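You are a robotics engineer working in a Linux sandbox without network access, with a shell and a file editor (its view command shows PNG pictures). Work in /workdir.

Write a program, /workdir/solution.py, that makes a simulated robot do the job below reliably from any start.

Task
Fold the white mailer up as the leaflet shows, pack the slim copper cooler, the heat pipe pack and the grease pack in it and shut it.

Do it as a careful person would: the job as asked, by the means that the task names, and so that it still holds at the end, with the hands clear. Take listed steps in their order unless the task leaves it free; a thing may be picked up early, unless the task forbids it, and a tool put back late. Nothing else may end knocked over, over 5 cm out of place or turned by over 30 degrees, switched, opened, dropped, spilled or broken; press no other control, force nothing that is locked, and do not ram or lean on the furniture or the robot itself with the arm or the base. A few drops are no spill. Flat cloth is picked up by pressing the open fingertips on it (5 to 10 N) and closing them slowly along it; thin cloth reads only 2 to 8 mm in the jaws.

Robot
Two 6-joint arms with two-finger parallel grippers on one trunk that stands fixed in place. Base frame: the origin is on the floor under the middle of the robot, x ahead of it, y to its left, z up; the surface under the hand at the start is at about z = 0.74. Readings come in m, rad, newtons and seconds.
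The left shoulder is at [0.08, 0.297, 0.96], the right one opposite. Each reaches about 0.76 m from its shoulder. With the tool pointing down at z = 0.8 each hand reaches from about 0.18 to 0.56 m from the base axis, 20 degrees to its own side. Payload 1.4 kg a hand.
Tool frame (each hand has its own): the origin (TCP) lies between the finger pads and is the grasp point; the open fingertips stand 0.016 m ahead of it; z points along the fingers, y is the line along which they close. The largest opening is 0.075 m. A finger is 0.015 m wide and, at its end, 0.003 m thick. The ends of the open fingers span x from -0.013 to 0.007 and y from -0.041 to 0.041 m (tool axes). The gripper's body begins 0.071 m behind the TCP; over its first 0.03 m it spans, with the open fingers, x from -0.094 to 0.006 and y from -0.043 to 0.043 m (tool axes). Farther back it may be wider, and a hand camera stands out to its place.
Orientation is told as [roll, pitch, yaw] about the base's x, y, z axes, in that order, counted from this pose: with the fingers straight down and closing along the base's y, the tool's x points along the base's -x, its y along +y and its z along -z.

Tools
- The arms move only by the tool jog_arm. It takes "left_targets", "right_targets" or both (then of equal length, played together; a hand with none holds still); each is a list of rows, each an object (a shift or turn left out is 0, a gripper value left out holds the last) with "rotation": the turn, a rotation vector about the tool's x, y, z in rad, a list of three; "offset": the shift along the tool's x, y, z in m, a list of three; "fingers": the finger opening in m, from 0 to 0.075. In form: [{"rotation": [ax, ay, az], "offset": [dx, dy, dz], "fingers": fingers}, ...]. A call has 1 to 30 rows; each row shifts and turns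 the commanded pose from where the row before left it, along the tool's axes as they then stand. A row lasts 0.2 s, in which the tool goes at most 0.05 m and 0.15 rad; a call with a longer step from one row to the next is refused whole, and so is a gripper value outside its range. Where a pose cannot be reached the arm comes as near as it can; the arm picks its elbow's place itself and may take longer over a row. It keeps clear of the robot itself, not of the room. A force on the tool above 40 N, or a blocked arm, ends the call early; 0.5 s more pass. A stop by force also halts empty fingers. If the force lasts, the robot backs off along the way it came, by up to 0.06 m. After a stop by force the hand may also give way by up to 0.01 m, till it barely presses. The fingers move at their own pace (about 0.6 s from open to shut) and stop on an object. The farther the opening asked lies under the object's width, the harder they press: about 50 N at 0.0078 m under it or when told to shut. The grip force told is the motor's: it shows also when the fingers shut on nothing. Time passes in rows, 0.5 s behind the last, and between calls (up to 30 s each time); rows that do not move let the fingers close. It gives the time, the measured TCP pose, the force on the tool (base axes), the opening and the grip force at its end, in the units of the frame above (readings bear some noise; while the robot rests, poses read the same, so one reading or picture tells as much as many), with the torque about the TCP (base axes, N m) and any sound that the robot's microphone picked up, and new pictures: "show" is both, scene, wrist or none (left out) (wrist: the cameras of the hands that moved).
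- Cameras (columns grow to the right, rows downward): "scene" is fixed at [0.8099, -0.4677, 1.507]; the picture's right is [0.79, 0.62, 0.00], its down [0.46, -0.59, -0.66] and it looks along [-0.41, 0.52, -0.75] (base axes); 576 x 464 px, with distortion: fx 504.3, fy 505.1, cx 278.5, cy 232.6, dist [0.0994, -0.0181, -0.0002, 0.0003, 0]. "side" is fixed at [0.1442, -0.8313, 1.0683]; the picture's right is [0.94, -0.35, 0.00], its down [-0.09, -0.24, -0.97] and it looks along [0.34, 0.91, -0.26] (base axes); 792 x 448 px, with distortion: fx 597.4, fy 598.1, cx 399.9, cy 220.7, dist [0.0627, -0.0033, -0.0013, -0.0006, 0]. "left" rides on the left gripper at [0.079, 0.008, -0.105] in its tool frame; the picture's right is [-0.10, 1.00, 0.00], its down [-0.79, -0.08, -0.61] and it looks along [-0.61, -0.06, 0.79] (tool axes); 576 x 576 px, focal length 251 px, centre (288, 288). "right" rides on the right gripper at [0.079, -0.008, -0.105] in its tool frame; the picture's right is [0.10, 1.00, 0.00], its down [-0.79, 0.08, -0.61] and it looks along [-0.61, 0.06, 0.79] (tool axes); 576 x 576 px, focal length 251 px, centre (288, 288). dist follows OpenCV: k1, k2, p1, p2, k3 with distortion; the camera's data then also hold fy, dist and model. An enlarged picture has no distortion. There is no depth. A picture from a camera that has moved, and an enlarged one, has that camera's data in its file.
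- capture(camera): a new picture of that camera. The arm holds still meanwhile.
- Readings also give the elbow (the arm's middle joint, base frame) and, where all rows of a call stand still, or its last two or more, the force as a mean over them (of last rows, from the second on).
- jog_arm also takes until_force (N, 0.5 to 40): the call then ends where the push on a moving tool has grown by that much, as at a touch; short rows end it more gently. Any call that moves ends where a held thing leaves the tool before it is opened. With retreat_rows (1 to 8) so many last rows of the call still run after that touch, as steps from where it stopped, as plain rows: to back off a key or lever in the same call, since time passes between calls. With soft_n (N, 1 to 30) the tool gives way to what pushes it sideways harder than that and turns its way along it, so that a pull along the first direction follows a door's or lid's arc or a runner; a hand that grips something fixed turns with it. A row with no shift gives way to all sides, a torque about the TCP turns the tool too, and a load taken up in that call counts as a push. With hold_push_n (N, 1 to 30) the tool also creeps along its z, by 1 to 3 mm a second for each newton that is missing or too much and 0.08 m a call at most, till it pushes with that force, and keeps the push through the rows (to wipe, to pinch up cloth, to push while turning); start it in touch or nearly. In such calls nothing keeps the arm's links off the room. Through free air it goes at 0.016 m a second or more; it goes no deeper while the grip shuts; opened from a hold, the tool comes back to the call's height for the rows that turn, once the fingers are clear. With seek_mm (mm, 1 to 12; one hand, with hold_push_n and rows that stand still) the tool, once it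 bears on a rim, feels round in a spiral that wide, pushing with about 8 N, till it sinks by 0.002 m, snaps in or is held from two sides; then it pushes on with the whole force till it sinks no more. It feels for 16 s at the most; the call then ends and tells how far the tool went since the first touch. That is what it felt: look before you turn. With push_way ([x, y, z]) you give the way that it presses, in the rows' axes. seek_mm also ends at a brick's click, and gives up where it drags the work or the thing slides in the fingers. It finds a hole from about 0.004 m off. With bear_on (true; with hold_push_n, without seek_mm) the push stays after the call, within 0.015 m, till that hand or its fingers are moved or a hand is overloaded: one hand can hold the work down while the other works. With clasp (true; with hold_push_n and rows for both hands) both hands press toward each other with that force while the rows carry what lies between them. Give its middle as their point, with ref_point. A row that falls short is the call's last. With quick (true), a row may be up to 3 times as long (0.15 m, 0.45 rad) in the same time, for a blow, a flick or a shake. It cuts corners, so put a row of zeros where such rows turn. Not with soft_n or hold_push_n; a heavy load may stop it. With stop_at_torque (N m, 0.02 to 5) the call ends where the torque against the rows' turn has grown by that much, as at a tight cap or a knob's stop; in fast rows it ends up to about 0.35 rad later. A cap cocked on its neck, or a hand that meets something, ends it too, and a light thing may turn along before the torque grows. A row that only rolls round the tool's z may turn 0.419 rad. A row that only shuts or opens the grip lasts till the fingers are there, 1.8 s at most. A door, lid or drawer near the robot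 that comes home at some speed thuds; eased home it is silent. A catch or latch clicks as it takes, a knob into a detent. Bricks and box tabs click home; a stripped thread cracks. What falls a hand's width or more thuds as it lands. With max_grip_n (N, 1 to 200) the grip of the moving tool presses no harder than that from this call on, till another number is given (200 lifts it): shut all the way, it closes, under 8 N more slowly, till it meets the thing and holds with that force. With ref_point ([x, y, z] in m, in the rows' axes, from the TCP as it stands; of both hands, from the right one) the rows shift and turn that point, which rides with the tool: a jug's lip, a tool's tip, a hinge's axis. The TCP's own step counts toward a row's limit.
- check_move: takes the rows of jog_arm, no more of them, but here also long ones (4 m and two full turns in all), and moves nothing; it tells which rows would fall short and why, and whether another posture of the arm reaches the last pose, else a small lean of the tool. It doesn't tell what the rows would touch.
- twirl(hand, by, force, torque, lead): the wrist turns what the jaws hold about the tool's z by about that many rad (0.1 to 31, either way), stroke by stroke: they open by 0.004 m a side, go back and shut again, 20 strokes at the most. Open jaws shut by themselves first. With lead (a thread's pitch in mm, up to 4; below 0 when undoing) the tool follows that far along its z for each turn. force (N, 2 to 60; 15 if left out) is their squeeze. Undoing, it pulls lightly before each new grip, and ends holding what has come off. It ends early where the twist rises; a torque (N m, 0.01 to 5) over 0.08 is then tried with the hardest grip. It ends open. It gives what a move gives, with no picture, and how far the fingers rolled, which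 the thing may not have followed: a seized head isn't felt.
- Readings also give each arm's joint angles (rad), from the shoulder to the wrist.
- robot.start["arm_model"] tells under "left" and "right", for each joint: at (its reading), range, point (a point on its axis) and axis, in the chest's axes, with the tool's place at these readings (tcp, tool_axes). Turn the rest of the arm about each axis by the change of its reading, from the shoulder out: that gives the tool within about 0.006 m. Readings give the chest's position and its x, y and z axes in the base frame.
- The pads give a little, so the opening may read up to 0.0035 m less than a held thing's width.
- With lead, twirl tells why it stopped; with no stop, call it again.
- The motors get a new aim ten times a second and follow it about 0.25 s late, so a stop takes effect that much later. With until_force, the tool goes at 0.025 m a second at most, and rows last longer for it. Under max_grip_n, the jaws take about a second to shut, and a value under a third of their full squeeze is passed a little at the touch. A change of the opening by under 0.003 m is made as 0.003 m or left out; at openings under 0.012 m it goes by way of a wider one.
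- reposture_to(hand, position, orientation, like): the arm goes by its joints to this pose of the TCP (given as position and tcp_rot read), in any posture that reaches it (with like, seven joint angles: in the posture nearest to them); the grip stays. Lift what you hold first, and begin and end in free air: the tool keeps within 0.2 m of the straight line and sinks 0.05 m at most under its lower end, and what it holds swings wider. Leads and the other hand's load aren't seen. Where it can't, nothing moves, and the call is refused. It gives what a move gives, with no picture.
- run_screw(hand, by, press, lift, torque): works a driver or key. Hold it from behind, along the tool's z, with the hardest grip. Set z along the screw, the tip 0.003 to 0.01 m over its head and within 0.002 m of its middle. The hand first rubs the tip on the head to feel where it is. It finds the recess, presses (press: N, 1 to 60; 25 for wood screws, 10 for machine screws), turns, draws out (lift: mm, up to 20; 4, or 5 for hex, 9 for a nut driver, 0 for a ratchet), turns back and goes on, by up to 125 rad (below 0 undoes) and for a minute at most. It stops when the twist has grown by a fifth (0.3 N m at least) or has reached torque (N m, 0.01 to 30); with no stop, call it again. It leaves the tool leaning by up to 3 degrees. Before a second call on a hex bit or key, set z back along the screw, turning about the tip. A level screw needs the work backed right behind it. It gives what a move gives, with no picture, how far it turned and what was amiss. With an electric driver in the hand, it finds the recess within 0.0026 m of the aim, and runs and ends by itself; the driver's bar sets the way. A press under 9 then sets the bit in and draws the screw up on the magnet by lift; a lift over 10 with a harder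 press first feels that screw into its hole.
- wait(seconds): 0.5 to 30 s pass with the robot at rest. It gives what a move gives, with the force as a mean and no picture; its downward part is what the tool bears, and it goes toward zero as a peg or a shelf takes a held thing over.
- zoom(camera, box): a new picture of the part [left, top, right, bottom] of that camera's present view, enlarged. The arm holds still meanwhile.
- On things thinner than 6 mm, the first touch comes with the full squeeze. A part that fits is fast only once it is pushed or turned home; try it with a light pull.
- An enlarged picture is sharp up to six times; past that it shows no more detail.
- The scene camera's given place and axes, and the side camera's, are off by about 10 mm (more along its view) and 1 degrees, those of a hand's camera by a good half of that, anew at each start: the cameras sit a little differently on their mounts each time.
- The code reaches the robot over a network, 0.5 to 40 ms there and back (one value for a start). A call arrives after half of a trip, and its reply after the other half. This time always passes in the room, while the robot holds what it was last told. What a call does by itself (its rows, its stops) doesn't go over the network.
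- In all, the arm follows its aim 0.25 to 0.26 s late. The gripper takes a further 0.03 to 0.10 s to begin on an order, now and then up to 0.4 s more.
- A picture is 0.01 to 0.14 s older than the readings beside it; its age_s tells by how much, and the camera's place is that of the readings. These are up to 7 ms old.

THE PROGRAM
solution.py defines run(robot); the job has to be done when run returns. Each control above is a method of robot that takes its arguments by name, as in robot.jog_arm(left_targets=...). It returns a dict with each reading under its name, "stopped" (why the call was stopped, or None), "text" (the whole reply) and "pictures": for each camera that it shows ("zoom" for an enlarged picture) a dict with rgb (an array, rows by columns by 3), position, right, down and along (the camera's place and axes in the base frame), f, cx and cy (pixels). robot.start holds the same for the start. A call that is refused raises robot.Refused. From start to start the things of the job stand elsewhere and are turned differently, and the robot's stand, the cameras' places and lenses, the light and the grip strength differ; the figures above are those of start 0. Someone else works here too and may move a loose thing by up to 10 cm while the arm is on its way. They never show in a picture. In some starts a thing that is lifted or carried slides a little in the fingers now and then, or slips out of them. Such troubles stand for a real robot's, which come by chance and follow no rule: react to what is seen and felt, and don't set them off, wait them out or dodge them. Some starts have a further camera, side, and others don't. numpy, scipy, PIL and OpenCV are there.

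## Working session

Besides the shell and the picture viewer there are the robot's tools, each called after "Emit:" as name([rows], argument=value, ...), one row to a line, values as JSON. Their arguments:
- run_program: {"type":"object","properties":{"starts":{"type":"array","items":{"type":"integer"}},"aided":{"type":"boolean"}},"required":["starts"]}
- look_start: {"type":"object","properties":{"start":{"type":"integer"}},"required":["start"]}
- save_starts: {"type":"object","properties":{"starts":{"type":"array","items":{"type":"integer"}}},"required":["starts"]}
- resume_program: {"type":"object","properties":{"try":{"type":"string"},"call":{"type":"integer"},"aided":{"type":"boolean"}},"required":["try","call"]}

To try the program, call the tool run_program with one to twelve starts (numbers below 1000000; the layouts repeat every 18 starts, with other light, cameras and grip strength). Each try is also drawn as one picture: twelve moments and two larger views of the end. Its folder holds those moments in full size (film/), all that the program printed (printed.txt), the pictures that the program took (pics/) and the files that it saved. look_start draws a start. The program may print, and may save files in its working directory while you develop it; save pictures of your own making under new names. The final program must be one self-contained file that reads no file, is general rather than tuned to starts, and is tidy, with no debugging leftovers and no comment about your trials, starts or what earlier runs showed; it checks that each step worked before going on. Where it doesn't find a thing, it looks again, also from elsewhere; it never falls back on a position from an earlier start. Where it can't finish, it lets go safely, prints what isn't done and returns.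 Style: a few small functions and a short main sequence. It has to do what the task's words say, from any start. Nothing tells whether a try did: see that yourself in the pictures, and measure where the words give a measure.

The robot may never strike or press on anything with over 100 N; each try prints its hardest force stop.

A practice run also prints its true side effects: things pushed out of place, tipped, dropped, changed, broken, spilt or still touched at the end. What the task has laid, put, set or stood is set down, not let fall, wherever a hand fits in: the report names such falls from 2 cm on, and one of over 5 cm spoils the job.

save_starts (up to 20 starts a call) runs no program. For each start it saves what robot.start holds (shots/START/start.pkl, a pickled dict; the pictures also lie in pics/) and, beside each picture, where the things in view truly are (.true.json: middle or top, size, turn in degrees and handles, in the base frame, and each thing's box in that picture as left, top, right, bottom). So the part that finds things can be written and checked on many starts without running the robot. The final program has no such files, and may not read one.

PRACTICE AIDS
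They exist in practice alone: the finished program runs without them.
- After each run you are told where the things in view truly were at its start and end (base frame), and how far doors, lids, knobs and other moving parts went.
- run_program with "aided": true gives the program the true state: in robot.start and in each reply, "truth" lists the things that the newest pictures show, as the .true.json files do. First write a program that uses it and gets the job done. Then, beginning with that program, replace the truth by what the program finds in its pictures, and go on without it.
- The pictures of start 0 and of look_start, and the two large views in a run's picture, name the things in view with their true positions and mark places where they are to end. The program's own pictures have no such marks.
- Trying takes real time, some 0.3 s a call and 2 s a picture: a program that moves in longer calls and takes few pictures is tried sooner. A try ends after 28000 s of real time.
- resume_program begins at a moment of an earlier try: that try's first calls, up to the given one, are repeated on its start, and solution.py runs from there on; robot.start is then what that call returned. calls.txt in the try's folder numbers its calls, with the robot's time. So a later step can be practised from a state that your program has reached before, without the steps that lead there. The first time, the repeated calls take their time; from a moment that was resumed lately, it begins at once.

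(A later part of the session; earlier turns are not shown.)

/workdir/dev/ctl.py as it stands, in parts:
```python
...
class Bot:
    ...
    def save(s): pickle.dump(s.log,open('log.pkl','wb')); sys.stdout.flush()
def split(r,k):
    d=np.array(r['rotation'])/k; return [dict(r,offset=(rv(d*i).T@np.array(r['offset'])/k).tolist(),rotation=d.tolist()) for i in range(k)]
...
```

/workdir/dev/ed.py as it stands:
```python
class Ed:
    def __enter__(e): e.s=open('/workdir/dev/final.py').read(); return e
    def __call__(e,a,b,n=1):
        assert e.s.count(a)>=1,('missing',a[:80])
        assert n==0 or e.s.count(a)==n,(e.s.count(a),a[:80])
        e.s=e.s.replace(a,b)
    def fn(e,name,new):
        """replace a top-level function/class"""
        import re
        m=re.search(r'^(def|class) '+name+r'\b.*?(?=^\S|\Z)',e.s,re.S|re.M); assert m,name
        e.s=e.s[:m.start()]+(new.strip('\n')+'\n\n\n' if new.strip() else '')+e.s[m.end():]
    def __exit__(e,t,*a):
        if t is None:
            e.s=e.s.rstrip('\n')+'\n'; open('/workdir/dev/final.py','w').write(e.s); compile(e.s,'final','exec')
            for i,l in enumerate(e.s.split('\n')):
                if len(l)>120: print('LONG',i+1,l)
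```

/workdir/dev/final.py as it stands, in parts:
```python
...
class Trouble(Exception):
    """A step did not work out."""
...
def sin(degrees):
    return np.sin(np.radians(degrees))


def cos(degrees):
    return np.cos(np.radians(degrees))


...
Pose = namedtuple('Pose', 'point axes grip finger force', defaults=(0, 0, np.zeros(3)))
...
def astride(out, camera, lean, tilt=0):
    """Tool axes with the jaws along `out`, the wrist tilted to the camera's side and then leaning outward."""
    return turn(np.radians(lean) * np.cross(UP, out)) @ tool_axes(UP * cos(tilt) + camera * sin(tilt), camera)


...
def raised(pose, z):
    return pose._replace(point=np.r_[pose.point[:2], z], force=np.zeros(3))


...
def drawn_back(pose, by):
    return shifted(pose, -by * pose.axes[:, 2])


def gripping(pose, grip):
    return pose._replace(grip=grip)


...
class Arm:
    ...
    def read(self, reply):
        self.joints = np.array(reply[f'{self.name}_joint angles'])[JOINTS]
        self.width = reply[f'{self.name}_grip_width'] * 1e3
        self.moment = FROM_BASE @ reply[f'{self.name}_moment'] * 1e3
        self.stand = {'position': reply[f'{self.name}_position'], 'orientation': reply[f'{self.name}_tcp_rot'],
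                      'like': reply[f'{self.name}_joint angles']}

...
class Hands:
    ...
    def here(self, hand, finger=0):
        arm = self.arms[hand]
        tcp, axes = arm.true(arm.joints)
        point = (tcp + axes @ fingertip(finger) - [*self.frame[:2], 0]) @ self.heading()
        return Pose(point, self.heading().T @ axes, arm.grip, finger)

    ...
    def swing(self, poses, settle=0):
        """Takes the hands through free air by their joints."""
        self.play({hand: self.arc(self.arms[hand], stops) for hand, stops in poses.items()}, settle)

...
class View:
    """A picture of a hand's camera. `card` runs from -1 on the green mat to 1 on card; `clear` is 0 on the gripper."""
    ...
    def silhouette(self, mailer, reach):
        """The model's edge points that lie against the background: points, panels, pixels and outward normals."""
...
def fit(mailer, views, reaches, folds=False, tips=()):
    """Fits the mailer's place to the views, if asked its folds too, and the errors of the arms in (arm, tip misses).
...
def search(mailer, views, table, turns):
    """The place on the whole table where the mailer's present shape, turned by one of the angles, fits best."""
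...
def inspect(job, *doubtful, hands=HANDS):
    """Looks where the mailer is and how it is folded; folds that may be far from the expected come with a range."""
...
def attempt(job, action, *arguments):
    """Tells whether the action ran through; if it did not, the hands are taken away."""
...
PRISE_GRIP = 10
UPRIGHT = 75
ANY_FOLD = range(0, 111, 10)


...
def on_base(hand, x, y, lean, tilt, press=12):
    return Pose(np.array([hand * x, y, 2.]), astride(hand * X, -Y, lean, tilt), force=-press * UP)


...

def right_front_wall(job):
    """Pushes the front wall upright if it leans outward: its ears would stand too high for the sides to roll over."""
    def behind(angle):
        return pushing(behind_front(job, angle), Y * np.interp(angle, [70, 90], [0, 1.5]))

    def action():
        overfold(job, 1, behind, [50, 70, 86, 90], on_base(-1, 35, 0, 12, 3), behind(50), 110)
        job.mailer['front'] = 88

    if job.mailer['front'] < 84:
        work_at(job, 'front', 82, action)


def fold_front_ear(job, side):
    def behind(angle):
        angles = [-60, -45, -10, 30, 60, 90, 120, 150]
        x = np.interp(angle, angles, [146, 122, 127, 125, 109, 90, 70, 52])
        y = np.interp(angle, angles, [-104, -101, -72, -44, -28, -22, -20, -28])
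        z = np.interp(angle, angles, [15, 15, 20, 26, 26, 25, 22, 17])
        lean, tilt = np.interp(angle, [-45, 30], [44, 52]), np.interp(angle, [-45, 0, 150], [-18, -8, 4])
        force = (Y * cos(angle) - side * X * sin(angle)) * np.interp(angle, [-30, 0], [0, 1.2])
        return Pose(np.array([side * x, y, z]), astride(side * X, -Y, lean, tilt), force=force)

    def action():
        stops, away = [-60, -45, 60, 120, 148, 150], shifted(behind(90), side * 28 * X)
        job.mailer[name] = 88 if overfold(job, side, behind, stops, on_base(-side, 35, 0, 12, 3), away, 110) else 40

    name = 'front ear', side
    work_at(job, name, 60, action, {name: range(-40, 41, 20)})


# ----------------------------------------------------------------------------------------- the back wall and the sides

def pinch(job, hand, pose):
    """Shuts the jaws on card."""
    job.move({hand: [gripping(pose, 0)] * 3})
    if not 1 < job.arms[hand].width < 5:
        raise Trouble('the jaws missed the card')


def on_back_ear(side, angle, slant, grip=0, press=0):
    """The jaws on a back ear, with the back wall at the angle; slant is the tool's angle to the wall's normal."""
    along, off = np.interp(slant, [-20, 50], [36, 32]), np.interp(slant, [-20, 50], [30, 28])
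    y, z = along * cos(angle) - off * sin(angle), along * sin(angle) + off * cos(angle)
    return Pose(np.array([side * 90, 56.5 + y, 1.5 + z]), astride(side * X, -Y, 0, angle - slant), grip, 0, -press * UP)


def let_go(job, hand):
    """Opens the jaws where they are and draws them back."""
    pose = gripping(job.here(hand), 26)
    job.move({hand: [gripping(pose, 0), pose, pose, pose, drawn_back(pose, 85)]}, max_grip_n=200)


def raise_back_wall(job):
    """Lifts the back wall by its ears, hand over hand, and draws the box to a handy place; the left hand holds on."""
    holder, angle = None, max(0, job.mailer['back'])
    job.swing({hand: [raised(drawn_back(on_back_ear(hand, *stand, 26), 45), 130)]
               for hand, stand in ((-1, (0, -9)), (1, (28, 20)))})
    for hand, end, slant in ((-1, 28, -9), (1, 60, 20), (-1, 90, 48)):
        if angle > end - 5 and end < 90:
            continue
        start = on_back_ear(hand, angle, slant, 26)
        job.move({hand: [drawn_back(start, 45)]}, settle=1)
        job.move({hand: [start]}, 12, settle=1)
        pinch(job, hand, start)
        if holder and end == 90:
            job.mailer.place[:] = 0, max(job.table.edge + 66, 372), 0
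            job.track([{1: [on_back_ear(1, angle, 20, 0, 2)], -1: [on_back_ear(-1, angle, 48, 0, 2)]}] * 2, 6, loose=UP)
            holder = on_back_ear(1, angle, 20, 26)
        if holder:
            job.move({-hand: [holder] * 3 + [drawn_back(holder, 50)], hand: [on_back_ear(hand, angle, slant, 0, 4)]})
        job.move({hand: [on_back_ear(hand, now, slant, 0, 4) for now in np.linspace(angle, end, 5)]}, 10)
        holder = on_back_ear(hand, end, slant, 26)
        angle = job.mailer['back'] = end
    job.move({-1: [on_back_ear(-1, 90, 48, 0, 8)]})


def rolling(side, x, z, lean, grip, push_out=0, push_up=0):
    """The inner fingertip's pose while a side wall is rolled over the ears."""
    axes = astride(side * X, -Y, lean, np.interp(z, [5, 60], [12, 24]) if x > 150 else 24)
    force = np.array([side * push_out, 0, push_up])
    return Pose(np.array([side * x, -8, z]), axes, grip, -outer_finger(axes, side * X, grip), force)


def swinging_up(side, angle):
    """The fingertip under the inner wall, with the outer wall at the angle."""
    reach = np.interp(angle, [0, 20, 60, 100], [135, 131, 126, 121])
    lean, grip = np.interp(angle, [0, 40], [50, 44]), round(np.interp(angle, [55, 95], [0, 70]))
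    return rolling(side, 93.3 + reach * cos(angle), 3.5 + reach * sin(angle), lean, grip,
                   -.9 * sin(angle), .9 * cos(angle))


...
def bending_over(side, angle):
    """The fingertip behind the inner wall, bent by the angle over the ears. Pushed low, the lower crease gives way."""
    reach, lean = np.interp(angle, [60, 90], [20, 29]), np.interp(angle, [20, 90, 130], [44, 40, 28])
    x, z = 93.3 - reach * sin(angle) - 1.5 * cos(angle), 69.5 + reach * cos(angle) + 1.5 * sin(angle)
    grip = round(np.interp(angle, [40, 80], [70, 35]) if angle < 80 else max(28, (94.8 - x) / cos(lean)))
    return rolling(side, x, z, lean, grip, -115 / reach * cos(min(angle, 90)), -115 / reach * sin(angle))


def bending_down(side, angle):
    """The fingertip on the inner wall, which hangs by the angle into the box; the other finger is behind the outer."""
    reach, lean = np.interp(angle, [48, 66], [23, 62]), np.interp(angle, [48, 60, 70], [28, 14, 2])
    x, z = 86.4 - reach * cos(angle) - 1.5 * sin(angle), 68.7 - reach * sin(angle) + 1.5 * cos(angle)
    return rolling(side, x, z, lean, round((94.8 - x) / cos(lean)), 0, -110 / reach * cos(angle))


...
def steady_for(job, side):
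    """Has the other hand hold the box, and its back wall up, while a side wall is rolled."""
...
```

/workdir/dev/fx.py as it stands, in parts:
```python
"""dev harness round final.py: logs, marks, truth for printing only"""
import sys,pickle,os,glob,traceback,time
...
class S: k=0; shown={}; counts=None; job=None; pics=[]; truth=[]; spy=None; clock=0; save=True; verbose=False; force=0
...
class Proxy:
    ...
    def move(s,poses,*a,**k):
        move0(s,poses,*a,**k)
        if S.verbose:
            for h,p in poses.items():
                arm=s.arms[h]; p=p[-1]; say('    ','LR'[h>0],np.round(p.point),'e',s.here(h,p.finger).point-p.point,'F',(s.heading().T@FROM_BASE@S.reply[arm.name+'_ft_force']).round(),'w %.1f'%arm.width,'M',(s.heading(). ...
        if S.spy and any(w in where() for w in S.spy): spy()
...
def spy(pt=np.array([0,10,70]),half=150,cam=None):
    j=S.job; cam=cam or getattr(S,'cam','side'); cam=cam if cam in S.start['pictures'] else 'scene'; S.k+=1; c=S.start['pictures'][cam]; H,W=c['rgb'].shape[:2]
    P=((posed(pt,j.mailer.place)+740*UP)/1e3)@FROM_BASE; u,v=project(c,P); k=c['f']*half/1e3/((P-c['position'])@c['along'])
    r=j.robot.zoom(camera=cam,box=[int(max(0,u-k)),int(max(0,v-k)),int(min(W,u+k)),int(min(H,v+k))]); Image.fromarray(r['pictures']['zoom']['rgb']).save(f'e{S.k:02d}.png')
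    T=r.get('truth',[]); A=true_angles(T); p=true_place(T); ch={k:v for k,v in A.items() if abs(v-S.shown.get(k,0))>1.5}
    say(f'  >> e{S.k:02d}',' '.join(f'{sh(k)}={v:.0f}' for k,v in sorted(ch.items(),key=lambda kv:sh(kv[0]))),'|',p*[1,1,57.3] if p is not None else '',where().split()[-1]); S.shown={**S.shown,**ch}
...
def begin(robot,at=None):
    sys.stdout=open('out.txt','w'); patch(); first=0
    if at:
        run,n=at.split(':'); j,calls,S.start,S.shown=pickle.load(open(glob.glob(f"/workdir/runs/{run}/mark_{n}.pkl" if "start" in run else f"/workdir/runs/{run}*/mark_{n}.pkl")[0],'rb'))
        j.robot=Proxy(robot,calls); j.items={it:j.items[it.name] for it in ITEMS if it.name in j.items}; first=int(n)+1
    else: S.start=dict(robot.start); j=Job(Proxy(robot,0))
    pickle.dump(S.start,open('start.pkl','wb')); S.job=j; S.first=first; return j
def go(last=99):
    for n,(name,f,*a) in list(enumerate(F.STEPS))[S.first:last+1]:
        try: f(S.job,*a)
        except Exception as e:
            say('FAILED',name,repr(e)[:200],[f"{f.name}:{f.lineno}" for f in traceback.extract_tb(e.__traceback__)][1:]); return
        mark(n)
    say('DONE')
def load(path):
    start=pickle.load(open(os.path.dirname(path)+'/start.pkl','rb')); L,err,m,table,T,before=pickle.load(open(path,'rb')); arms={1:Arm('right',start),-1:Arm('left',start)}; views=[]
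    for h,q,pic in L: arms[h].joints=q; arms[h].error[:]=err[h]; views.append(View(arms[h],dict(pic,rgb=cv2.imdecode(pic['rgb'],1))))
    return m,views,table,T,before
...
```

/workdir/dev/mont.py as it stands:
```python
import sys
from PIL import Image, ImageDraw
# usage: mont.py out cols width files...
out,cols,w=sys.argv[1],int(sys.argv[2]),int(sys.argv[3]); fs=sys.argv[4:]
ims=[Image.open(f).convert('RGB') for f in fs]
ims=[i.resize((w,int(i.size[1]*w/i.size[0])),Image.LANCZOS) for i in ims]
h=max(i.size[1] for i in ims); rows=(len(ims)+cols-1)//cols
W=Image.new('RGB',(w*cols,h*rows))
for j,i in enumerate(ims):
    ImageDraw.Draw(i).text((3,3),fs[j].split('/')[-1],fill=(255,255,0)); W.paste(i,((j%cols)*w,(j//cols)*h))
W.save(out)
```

View /workdir/runs/144_start1063/film.png

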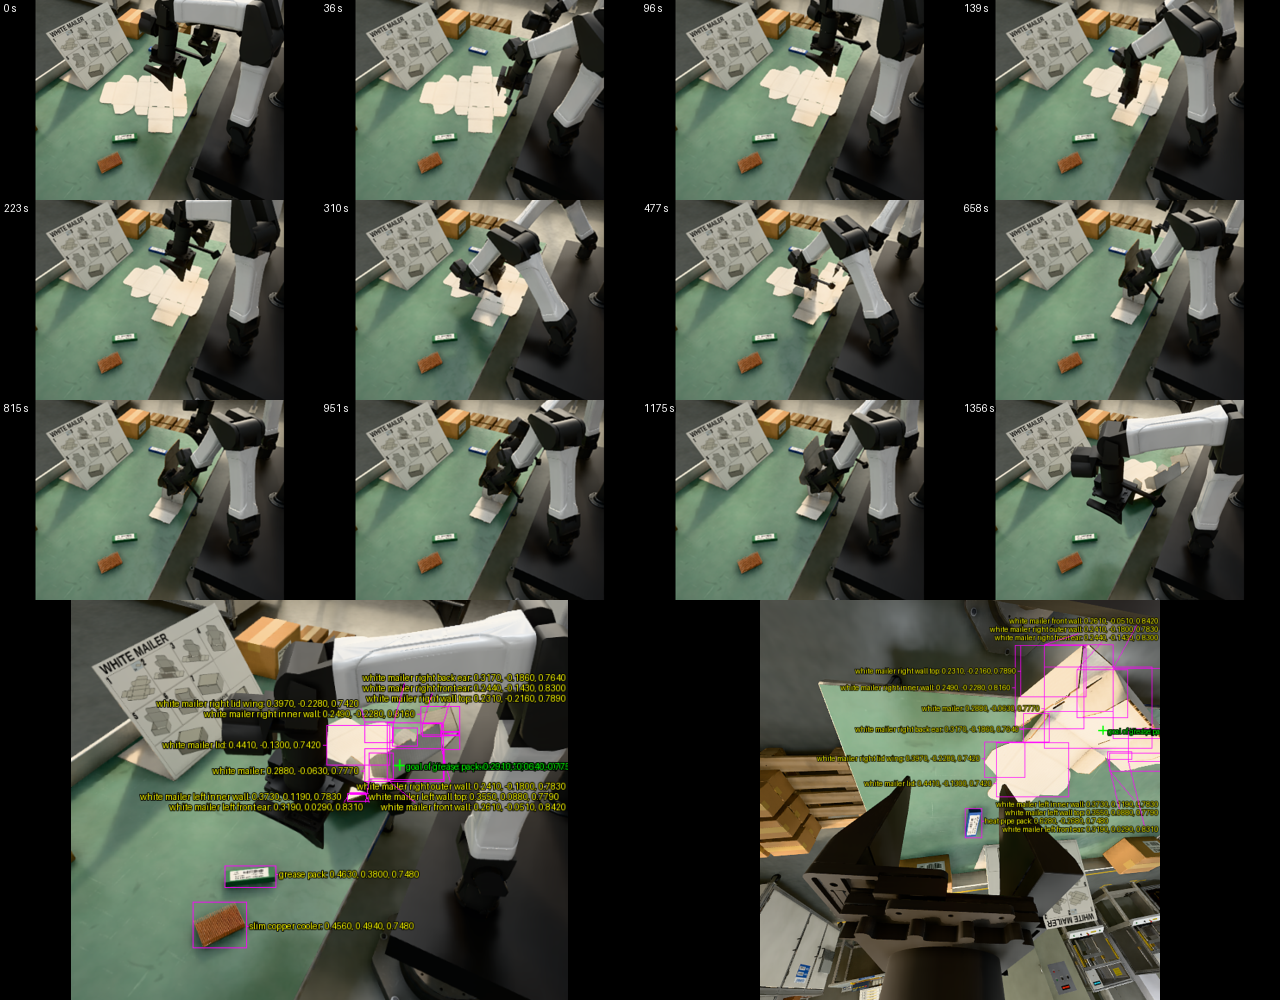

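```bash
cd /workdir/dev; cat > /tmp/fr.py <<'E'
import glob,re
for f in sorted(glob.glob('/workdir/runs/1[234]*/out.txt')):
    L=open(f).read().split('\n')
    if not any('MARK 8' in l for l in L) : continue
    Fs=[];B=None;stage=0;ev=[]
    for l in L:
        if 'MARK 5' in l: Fs.append('|')
        if 'MARK 7' in l: Fs.append('|')
        if 'MARK 8' in l: stage=1; Fs.append('|')
        if 'MARK 9' in l: stage=2; ev.append('/')
        if 'MARK 10' in l: break
        m=re.search(r' F=(-?\d+/-?\d+)',l)
        if m and len(Fs)<12 and int(m[1].split('/')[0])>40: Fs.append(m[1])
        m=re.search(r' B=(-?\d+/-?\d+)',l)
        if m and stage==1 and not B: B=m[1]
        if stage and 'passed its limit' in l: ev.append('FORCE')
        if stage and 'SOUND' in l: ev.append(str(l.count('click')))
        if stage and 'left the tool' in l: ev.append('l')
    print(f.split('/')[-2],' '.join(Fs),' B',B,' '.join(ev))
E
python /tmp/fr.py
```

```text
125_start1011 92/92 | 83/85 | 92/88 |  B 90/87 2 / 2
125_start1017 88/88 | 81/81 | 89/88 |  B 90/87 l 2 / 2
125_start1018 87/105 | 81/105 | 88/88 |  B 89/86 2 / 2
125_start1019 92/91 | 84/83 | 92/92 |  B 88/85 2 / 2
125_start1020 92/92 | 82/82 | 92/93 |  B 88/85 2 / 2
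125_start1021 92/91 | 82/82 | 92/92 |  B 89/87 2 / 2
125_start1022 92/91 | 80/80 | 92/94 | 90/91 90/81 89/100 92/95  B 89/87 l /
125_start1023 89/89 | 82/82 | 90/89 |  B 89/87 2 / 2
125_start1024 90/90 | 82/82 | 91/91 |  B 88/85 2 / 2
125_start1025 92/92 | 83/82 | 92/92 | 91/80 81/77 75/81 77/69 92/69 92/69  B 90/87 
138_start1029 91/92 | 81/81 | 92/89 |  B 90/89 l 2 / l l 2
138_start1036 92/92 | 82/82 | 92/93 |  B 89/89 2 / 2
138_start1038 90/92 | 80/79 | 91/90 |  B 88/86 l 2 / l 2
138_start1039 89/89 | 81/81 | 90/89 |  B 88/85 l l 2 / l 2
138_start1040 90/90 | 81/80 | 90/90 |  B 89/85 l l 2 / l 2
138_start1041 92/92 | 81/81 | 92/93 |  B 88/86 2 / 2
138_start1042 91/91 | 81/80 | 92/93 |  B 89/87 l 2 / l 2
138_start1043 91/91 | 82/81 | 92/92 |  B 89/86 2 / 2
142_start1037 91/91 | 81/81 | 92/92 |  B 89/85 l 2 / l 2
142_start1073 92/91 | 83/83 | 92/92 |  B 89/86 2 / l 2
142_start1091 92/92 | 83/84 | 92/92 |  B 89/86 l 2 / l 2
144_start1062 86/86 | 80/80 | 86/86 |  B 89/87 l 2
144_start1063 92/92 | 81/81 | 92/92 | 74/76 82/82 75/90 78/90  B 89/87 FORCE FORCE l FORCE FORCE l l l l
```

```bash
cd /workdir/dev; cat > t_roll.py <<'E'
from fx import *
def fine(job,side=1):
    S.verbose=True
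    F.steady_for(job,side)
    start = rolling(side, 250, 3.5, 50, 0)
    job.swing({side: [raised(start, 70)]})
    job.move({side: [raised(start, 10)]}, settle=1)
    job.move({side: [start, swinging_up(side, 0)]}, 8)
    job.move({side: [swinging_up(side, angle) for angle in np.linspace(0, 98, 16)[1:]]}, 14)
    look=lambda: spy(np.array([80*side,0,55]),95,'scene')
    look()
    for a in ([18,27,36,45],[54,63],[72,81],[90],[100,110],[120,130]):
        job.move({side: [bending_over(side, x) for x in a]}, 10); look()
    for a in np.linspace(48, 70, 9)[1:].reshape(-1,2):
        job.move({side: [bending_down(side, x) for x in a]}, 10); look()
E
cat > ../solution.py <<'E'
import sys; sys.path.insert(0,'/workdir/dev')
from t_roll import *
def run(robot):
    job=begin(robot,'144_start1063:8')
    try: fine(job)
    except Trouble: spy(np.array([80,0,55]),95,'scene')
E
cd ..; python -c "import solution"; python - <<'E'
import pickle,sys
s=pickle.load(open('/workdir/runs/144_start1063/start.pkl','rb')); print({k:v['position'] for k,v in s['pictures'].items()})
E
```

```text
{'scene': array([0.1413, 0.774 , 1.4761]), 'right': array([ 0.1881, -0.0627,  1.0519]), 'left': array([0.241 , 0.2433, 1.1001]), 'side': array([ 0.2637, -0.7096,  1.2376])}
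```

Emit:
resume_program(try="144_start1063", call=633, aided=true)

```text
start 1063: the program ran to its end; ended at 689 s after 106 calls; force stops 1, the hardest at 41 N; side effects: parcel left back ear is still touched; parcel right side is still touched; parcel right inner is still touched; parcel left front ear is still touched; picture: runs/145_start1063/film.png
truly, at the start (base frame, m): white mailer middle [0.445, 0.072, 0.741], turned -66.0 degrees; slim copper cooler middle [0.456, 0.494, 0.748], turned 56.0 degrees; white mailer inside top [0.449, 0.073, 0.743], turned -66.0 degrees; heat pipe pack middle [0.628, -0.268, 0.748], turned 1.0 degrees; grease pack middle [0.463, 0.38, 0.748], turned 34.0 degrees; white mailer front wall middle [0.363, 0.035, 0.741], turned to 0.0 degrees (shut 90.0, open 0.0); white mailer right front ear middle [0.411, -0.07, 0.741], turned to -0.0 degrees (shut 90.0, open 0.0); white mailer left inner wall middle [0.363, 0.256, 0.741], turned to 0.0 degrees (shut 90.0, open 0.0); white mailer left wall top middle [0.378, 0.222, 0.741], turned to 0.0 degrees (shut 90.0, open 0.0); white mailer left outer wall middle [0.393, 0.188, 0.741], turned to -0.0 degrees (shut 90.0, open 0.0); white mailer left front ear middle [0.317, 0.14, 0.741], turned to -0.0 degrees (shut 90.0, open 0.0); white mailer left back ear middle [0.48, 0.213, 0.741], turned to 0.0 degrees (shut 90.0, open 0.0); white mailer right outer wall middle [0.497, -0.045, 0.741], turned to -0.0 degrees (shut 90.0, open 0.0); white mailer right wall top middle [0.513, -0.079, 0.741], turned to 0.0 degrees (shut 90.0, open 0.0); white mailer right inner wall middle [0.528, -0.112, 0.741], turned to 0.0 degrees (shut 90.0, open 0.0); white mailer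 back wall middle [0.528, 0.109, 0.741], turned to -0.0 degrees (shut 90.0, open 0.0)
truly, at the end (base frame, m): white mailer middle [0.383, 0.011, 0.741], turned -89.0 degrees; slim copper cooler middle [0.456, 0.494, 0.748], turned 56.0 degrees; white mailer inside top [0.387, 0.012, 0.743], turned -89.0 degrees; heat pipe pack middle [0.628, -0.268, 0.748], turned 1.0 degrees; grease pack middle [0.463, 0.38, 0.748], turned 34.0 degrees; white mailer right wall top middle [0.385, -0.078, 0.811], turned to 68.5 degrees (shut 90.0, open 0.0); white mailer left back ear middle [0.412, 0.101, 0.774], turned to 92.3 degrees (shut 90.0, open 0.0); white mailer right inner wall middle [0.384, -0.042, 0.811], turned to 23.5 degrees (shut 90.0, open 0.0); white mailer left front ear middle [0.351, 0.102, 0.773], turned to 87.2 degrees (shut 90.0, open 0.0); white mailer right outer wall middle [0.385, -0.082, 0.776], turned to 90.1 degrees (shut 90.0, open 0.0); white mailer right front ear middle [0.355, -0.079, 0.773], turned to 89.8 degrees (shut 90.0, open 0.0); white mailer left outer wall middle [0.38, 0.139, 0.742], turned to 0.3 degrees (shut 90.0, open 0.0); white mailer right back ear middle [0.416, -0.078, 0.774], turned to 90.0 degrees (shut 90.0, open 0.0); white mailer right lid wing middle [0.442, -0.094, 0.864], turned to 0.1 degrees (shut 90.0, open 0.0); white mailer left wall top middle [0.379, 0.176, 0.742], turned to -0.0 degrees (shut 90.0, open 0.0); white mailer left lid wing middle [0.437, 0.12, 0.864], turned to 0.0 degrees (shut 90.0, open 0.0)
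truly, parts that move: white mailer front wall turns from 90 (shut) to 0 (open) degrees: 0 at the start, 0 to 159.1 on the way, 92.3 at the end; white mailer right front ear turns from 90 (shut) to 0 (open) degrees: -0 at the start, -71.4 to 150.9 on the way, 89.8 at the end; white mailer left inner wall turns from 90 (shut) to 0 (open) degrees: 0 at the start, 0 to 7.3 on the way, 7.3 at the end; white mailer left wall top turns from 90 (shut) to 0 (open) degrees: 0 at the start, -0.4 to 0.3 on the way, -0 at the end; white mailer left outer wall turns from 90 (shut) to 0 (open) degrees: -0 at the start, -0 to 0.4 on the way, 0.3 at the end; white mailer left front ear turns from 90 (shut) to 0 (open) degrees: -0 at the start, -71.4 to 149.7 on the way, 87.2 at the end; white mailer left back ear turns from 90 (shut) to 0 (open) degrees: 0 at the start, 0 to 158.2 on the way, 92.3 at the end; white mailer right outer wall turns from 90 (shut) to 0 (open) degrees: -0 at the start, -0.1 to 90.4 on the way, 90.1 at the end
```

```bash
cd /workdir/runs/145_start1063; sed -n '/inspect/,$p' out.txt | cut -c1-170; ls *.png; python /workdir/dev/mont.py /workdir/pics/m.png 4 340 e*.png
```

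```text
 n01 t=657 inspect at [ -1.3 370.7  -0.1] err [-3.3 -3.3 -0.1] B=90/86 c=100
     R [250.  -8.  10.] e [-2.  -5.4 -2.3] F [-3. -1. -2.] w 0.0 M [   0. -110.  -60.] rot [-0.9  0.2  0.1] <>
     R [228.  -8.   4.] e [1.2 1.4 0.3] F [ 6.  4. -2.] w 0.0 M [-60. -30. 120.] rot [ 0.3  0.1 -0.1] <>
     R [ 76.  -8. 124.] e [-0.5 -6.4 -4.6] F [2. 1. 4.] w 70.3 M [-80.  10. 150.] rot [-0.9  0.2  0.5] <>
  >> e02 be+=90 fe+=90 i+=17 o+=90 t+=7 | [ -0. 372.  -2.] <>
     R [78. -8. 85.] e [-8.7 -6.8  1.2] F [ 4. -4.  7.] w 65.8 M [-60. 240. 140.] rot [-0.8  2.2  1.2] <>
  >> e03 i+=27 t+=36 | [ -0. 372.  -2.] <>
     R [74. -8. 80.] e [-5.3 -6.1 -3.1] F [ 3. -3.  4.] w 50.1 M [120. 180. 140.] rot [-0.5  1.4  1. ] <>
  >> e04 t+=56 | [ -0. 372.  -2.] <>
     R [67. -8. 75.] e [ 0.3 -6.7 -3.6] F [11. -4.  9.] w 35.5 M [150. 220. 260.] rot [-1.5  1.6  0.7] <>
  >> e05 i+=23 t+=70 | [ -0. 372.  -2.] <>
     R [64. -8. 71.] e [-0.1 -4.5  1.4] F [10. -8. 13.] w 39.9 M [-40.  60. 140.] rot [-1.   1.6  0.3] <>
  >> e06  | [ -0. 372.  -2.] <>
   STOP stopped in row 3 (right hand): the held thing left the tool; the commanded pose is now the measured one <> [0.9, 1.2, 2.8] [0.6, -0.5, 2.1]
     R [67. -8. 61.] e [-2.   3.7 11.3] F [ 5. -1. 12.] w 34.3 M [-170.  350.   40.] rot [1.2 3.  0.2] <>
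  >> e07  | [ -6. 377.   0.] <>
   STOP stopped in row 3 (right hand): the held thing left the tool; the commanded pose is now the measured one <> [-1.2, 0.7, 2.6] [-0.8, -2.5, 2.3]
     R [72. -8. 52.] e [-7.9  3.7 19.4] F [12. -6. 18.] w 28.3 M [-80. 520. 160.] rot [0.9 4.9 1. ] <>
  >> e08  | [ -6. 377.   0.] <>
     R [64. -8. 42.] e [-10.2  13.5  30. ] F [ 16. -10.  22.] w 31.3 M [-50. 600. 350.] rot [2.1 5.1 0.3] <>
  >> e09  | [-11. 382.   1.] <>
     R [61. -8. 29.] e [-10.   14.2  37.2] F [ 17. -13.  29.] w 34.2 M [-50. 740. 360.] rot [ 2.5  4.4 -0.2] <>
  >> e10  | [-11. 382.   1.] <>
   STOP stopped in row 3 (right hand): the force on the tool passed its limit at 41 N (the readings are from after the stop); the commanded pose is now the me <> [0.4, 1.
   TROUBLE ('stopped in row 3 (right hand): the force on the tool passed its limit at 41 N (the readings are from after the stop); the commanded pose is now the measured 
  >> e11  | [-11. 383.   1.] <>
e02.png
e03.png
e04.png
e05.png
e06.png
e07.png
e08.png
e09.png
e10.png
e11.png
film.png
```

View /workdir/pics/m.png

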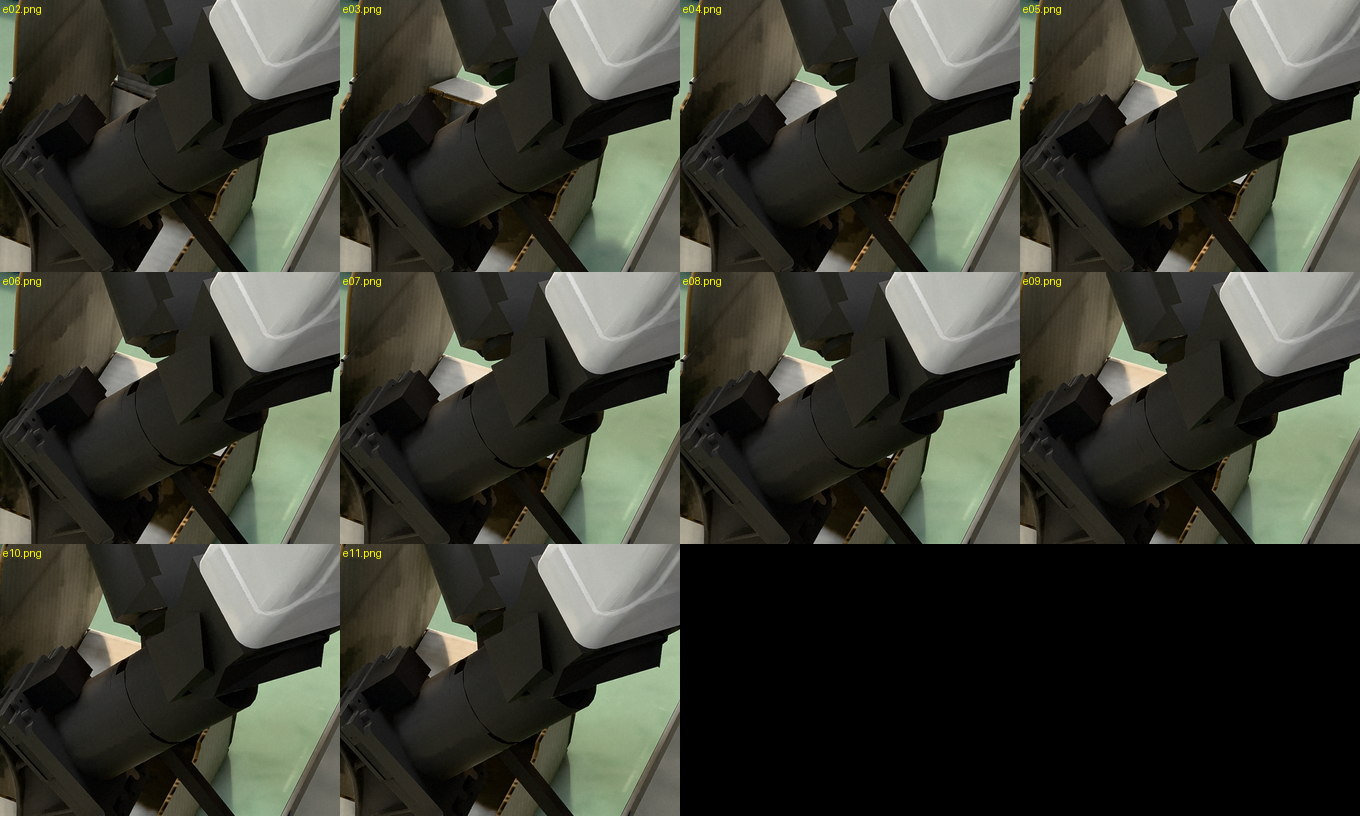

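```bash
cd /workdir/dev; python - <<'E'
from ed import Ed
src=open('final.py').read()
a=src.index("def right_front_wall(job):"); b=src.index("def fold_front_ear(job, side):")
with Ed() as e:
    e(src[a:b],"")
    e("""# ----------------------------------------------------------------------------------------- the back wall and the sides

def pinch(job, hand, pose):
    \"\"\"Shuts the jaws on card.\"\"\"
    job.move({hand: [gripping(pose, 0)] * 3})
    if not 1 < job.arms[hand].width < 5:
        raise Trouble('the jaws missed the card')

""","""def pinch(job, hand, pose):
    \"\"\"Shuts the jaws on card.\"\"\"
    job.move({hand: [gripping(pose, 0)] * 3})
    if not 1 < job.arms[hand].width < 5:
        raise Trouble('the jaws missed the card')


def let_go(job, hand):
    \"\"\"Opens the jaws where they are and draws them back.\"\"\"
    pose = gripping(job.here(hand), 26)
    job.move({hand: [gripping(pose, 0), pose, pose, pose, drawn_back(pose, 85)]}, max_grip_n=200)


def set_front_wall(job, angle):
    \"\"\"Shuts the right hand's jaws on the front wall where it would stand at the angle; the left holds the base.\"\"\"
    pose = Pose(np.array([55, -56.5 - 54 * cos(angle), 1.5 + 54 * sin(angle)]), astride(-Y, X, 90 - angle, 28), 44)
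    hold = on_base(-1, 35, 0, 12, 3)
    job.swing({1: [drawn_back(pose, 60)], -1: [raised(hold, 110)]})
    job.move({1: [pose], -1: [raised(hold, 8)]}, settle=2)
    job.move({-1: [raised(hold, 0), hold]}, 8)
    pinch(job, 1, pose)
    let_go(job, 1)
    job.move({-1: [raised(hold, 2), raised(hold, 110)]})


def right_front_wall(job):
    \"\"\"Sets the front wall nearly upright. Leaning out, it lifts its ears; leaning in, it is in the sides' way.\"\"\"
    aim = FRONT_SET
    for _ in range(6):
        attempt(job, set_front_wall, job, aim)
        inspect(job, {'front': ANY_FOLD})
        if abs(job.mailer['front'] - FRONT_SET) < 4:
            return
        aim += 2 * np.sign(FRONT_SET - job.mailer['front'])
    raise Trouble('the front wall would not stay upright')


# ----------------------------------------------------------------------------------------- the back wall and the sides
""")
    e("""def let_go(job, hand):
    \"\"\"Opens the jaws where they are and draws them back.\"\"\"
    pose = gripping(job.here(hand), 26)
    job.move({hand: [gripping(pose, 0), pose, pose, pose, drawn_back(pose, 85)]}, max_grip_n=200)


def raise_back_wall""","def raise_back_wall")
    e("UPRIGHT = 75\n","UPRIGHT = 75\nFRONT_SET = 87\n")
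E
sed -n '/^def set_front_wall/,/^def raise_back_wall/p' final.py | tail -18
cat > ../solution.py <<'E'
import sys; sys.path.insert(0,'/workdir/dev')
from fx import *
def run(robot):
    job=begin(robot,'144_start1063:8'); S.first=8; S.verbose=True
    go(8); S.verbose=False; S.first=9; go(10)
E
cd ..; python -c "import solution"
cd dev; cat > /tmp/sh.py <<'E'
import sys; sys.path.insert(0,'/workdir/dev')
from fx import *
import copy
m,views,table,T,before=load('/workdir/runs/144_start1062/n17_inspect.pkl')
import pickle
j=pickle.load(open('/workdir/runs/144_start1062/mark_8.pkl','rb'))[0]
L=pickle.load(open('/workdir/runs/144_start1062/n17_inspect.pkl','rb'))[0]
vs=[]
for h,q,pic in L:
    j.arms[h].joints=q; j.arms[h].width=75; vs.append(View(j.arms[h],dict(pic,rgb=cv2.imdecode(pic['rgb'],1))))
print(fit(copy.deepcopy(m),vs[:4],(6,4,3),folds=True),fit(copy.deepcopy(m),vs[4:],(6,4,3),folds=True),[a.cast for a in j.arms.values()])
out=[]
for v in (vs[0],vs[1],vs[6],vs[7]):
    a=np.clip(v.rgb*1.5,0,255).astype('u1'); b=np.repeat(((v.card+1)*127).astype('u1')[...,None],3,2); c=np.repeat(np.clip(v.pale*2,0,255).astype('u1')[...,None],3,2)
    for p in v.silhouette(m,3)[2]: cv2.circle(a,tuple(np.round(p).astype(int).tolist()),1,(255,0,0),-1)
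    out.append(np.vstack([x[:400] for x in (a,b,c)]))
Image.fromarray(np.hstack(out)).resize((1500,781)).save('/workdir/pics/m.png')
E
python /tmp/sh.py
```

```text
        attempt(job, set_front_wall, job, aim)
        inspect(job, {'front': ANY_FOLD})
        if abs(job.mailer['front'] - FRONT_SET) < 4:
            return
        aim += 2 * np.sign(FRONT_SET - job.mailer['front'])
    raise Trouble('the front wall would not stay upright')


# ----------------------------------------------------------------------------------------- the back wall and the sides

def on_back_ear(side, angle, slant, grip=0, press=0):
    """The jaws on a back ear, with the back wall at the angle; slant is the tool's angle to the wall's normal."""
    along, off = np.interp(slant, [-20, 50], [36, 32]), np.interp(slant, [-20, 50], [30, 28])
    y, z = along * cos(angle) - off * sin(angle), along * sin(angle) + off * cos(angle)
    return Pose(np.array([side * 90, 56.5 + y, 1.5 + z]), astride(side * X, -Y, 0, angle - slant), grip, 0, -press * UP)


def raise_back_wall(job):
[62 58 35 32] [77 71 28 30 25 24 97 38] [np.float32(-0.021094387), np.float32(-0.021514487)]
```

Emit:
resume_program(try="144_start1063", call=633, aided=true)

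```text
start 1063: the program ran to its end; ended at 810 s after 205 calls; force stops 0; side effects: none; picture: runs/146_start1063/film.png
truly, at the start (base frame, m): white mailer middle [0.445, 0.072, 0.741], turned -66.0 degrees; slim copper cooler middle [0.456, 0.494, 0.748], turned 56.0 degrees; white mailer inside top [0.449, 0.073, 0.743], turned -66.0 degrees; heat pipe pack middle [0.628, -0.268, 0.748], turned 1.0 degrees; grease pack middle [0.463, 0.38, 0.748], turned 34.0 degrees; white mailer front wall middle [0.363, 0.035, 0.741], turned to 0.0 degrees (shut 90.0, open 0.0); white mailer right front ear middle [0.411, -0.07, 0.741], turned to -0.0 degrees (shut 90.0, open 0.0); white mailer left inner wall middle [0.363, 0.256, 0.741], turned to 0.0 degrees (shut 90.0, open 0.0); white mailer left wall top middle [0.378, 0.222, 0.741], turned to 0.0 degrees (shut 90.0, open 0.0); white mailer left outer wall middle [0.393, 0.188, 0.741], turned to -0.0 degrees (shut 90.0, open 0.0); white mailer left front ear middle [0.317, 0.14, 0.741], turned to -0.0 degrees (shut 90.0, open 0.0); white mailer left back ear middle [0.48, 0.213, 0.741], turned to 0.0 degrees (shut 90.0, open 0.0); white mailer right outer wall middle [0.497, -0.045, 0.741], turned to -0.0 degrees (shut 90.0, open 0.0); white mailer right wall top middle [0.513, -0.079, 0.741], turned to 0.0 degrees (shut 90.0, open 0.0); white mailer right inner wall middle [0.528, -0.112, 0.741], turned to 0.0 degrees (shut 90.0, open 0.0); white mailer back wall middle [0.528, 0.109, 0.741], turned to -0.0 degrees (shut 90.0, open 0.0)
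truly, at the end (base frame, m): white mailer middle [0.373, 0.0, 0.742], turned -92.0 degrees; slim copper cooler middle [0.456, 0.494, 0.748], turned 56.0 degrees; white mailer inside top [0.377, 0.0, 0.743], turned -92.0 degrees; heat pipe pack middle [0.628, -0.268, 0.748], turned 1.0 degrees; grease pack middle [0.463, 0.38, 0.748], turned 34.0 degrees; white mailer right lid wing middle [0.427, -0.109, 0.864], turned to -1.1 degrees (shut 90.0, open 0.0); white mailer left lid wing middle [0.435, 0.105, 0.864], turned to 0.0 degrees (shut 90.0, open 0.0); white mailer tuck flap middle [0.432, -0.002, 0.95], turned to 0.0 degrees (shut 90.0, open 0.0); white mailer right wall top middle [0.37, -0.09, 0.809], turned to 91.9 degrees (shut 90.0, open 0.0); white mailer left wall top middle [0.377, 0.09, 0.809], turned to 94.9 degrees (shut 90.0, open 0.0); white mailer lid middle [0.431, -0.002, 0.864], turned to -1.3 degrees (shut 90.0, open 0.0); white mailer right front ear middle [0.338, -0.089, 0.775], turned to 89.5 degrees (shut 90.0, open 0.0); white mailer left front ear middle [0.346, 0.092, 0.775], turned to 89.5 degrees (shut 90.0, open 0.0); white mailer right outer wall middle [0.37, -0.093, 0.776], turned to 89.6 degrees (shut 90.0, open 0.0); white mailer right inner wall middle [0.37, -0.086, 0.776], turned to 87.5 degrees (shut 90.0, open 0.0); white mailer left outer wall middle [0.377, 0.094, 0.776], turned to 89.6 degrees (shut 90.0, open 0.0)
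truly, parts that move: white mailer front wall turns from 90 (shut) to 0 (open) degrees: 0 at the start, 0 to 92.4 on the way, 88.8 at the end; white mailer right front ear turns from 90 (shut) to 0 (open) degrees: -0 at the start, -0 to 90 on the way, 89.5 at the end; white mailer left inner wall turns from 90 (shut) to 0 (open) degrees: 0 at the start, 0 to 107.6 on the way, 85.5 at the end; white mailer left wall top turns from 90 (shut) to 0 (open) degrees: 0 at the start, 0 to 99.5 on the way, 94.9 at the end; white mailer left outer wall turns from 90 (shut) to 0 (open) degrees: -0 at the start, -0 to 90.4 on the way, 89.6 at the end; white mailer left front ear turns from 90 (shut) to 0 (open) degrees: -0 at the start, -0 to 90.1 on the way, 89.5 at the end; white mailer left back ear turns from 90 (shut) to 0 (open) degrees: 0 at the start, 0 to 92.7 on the way, 89.5 at the end; white mailer right outer wall turns from 90 (shut) to 0 (open) degrees: -0 at the start, -0 to 90.4 on the way, 89.6 at the end
```

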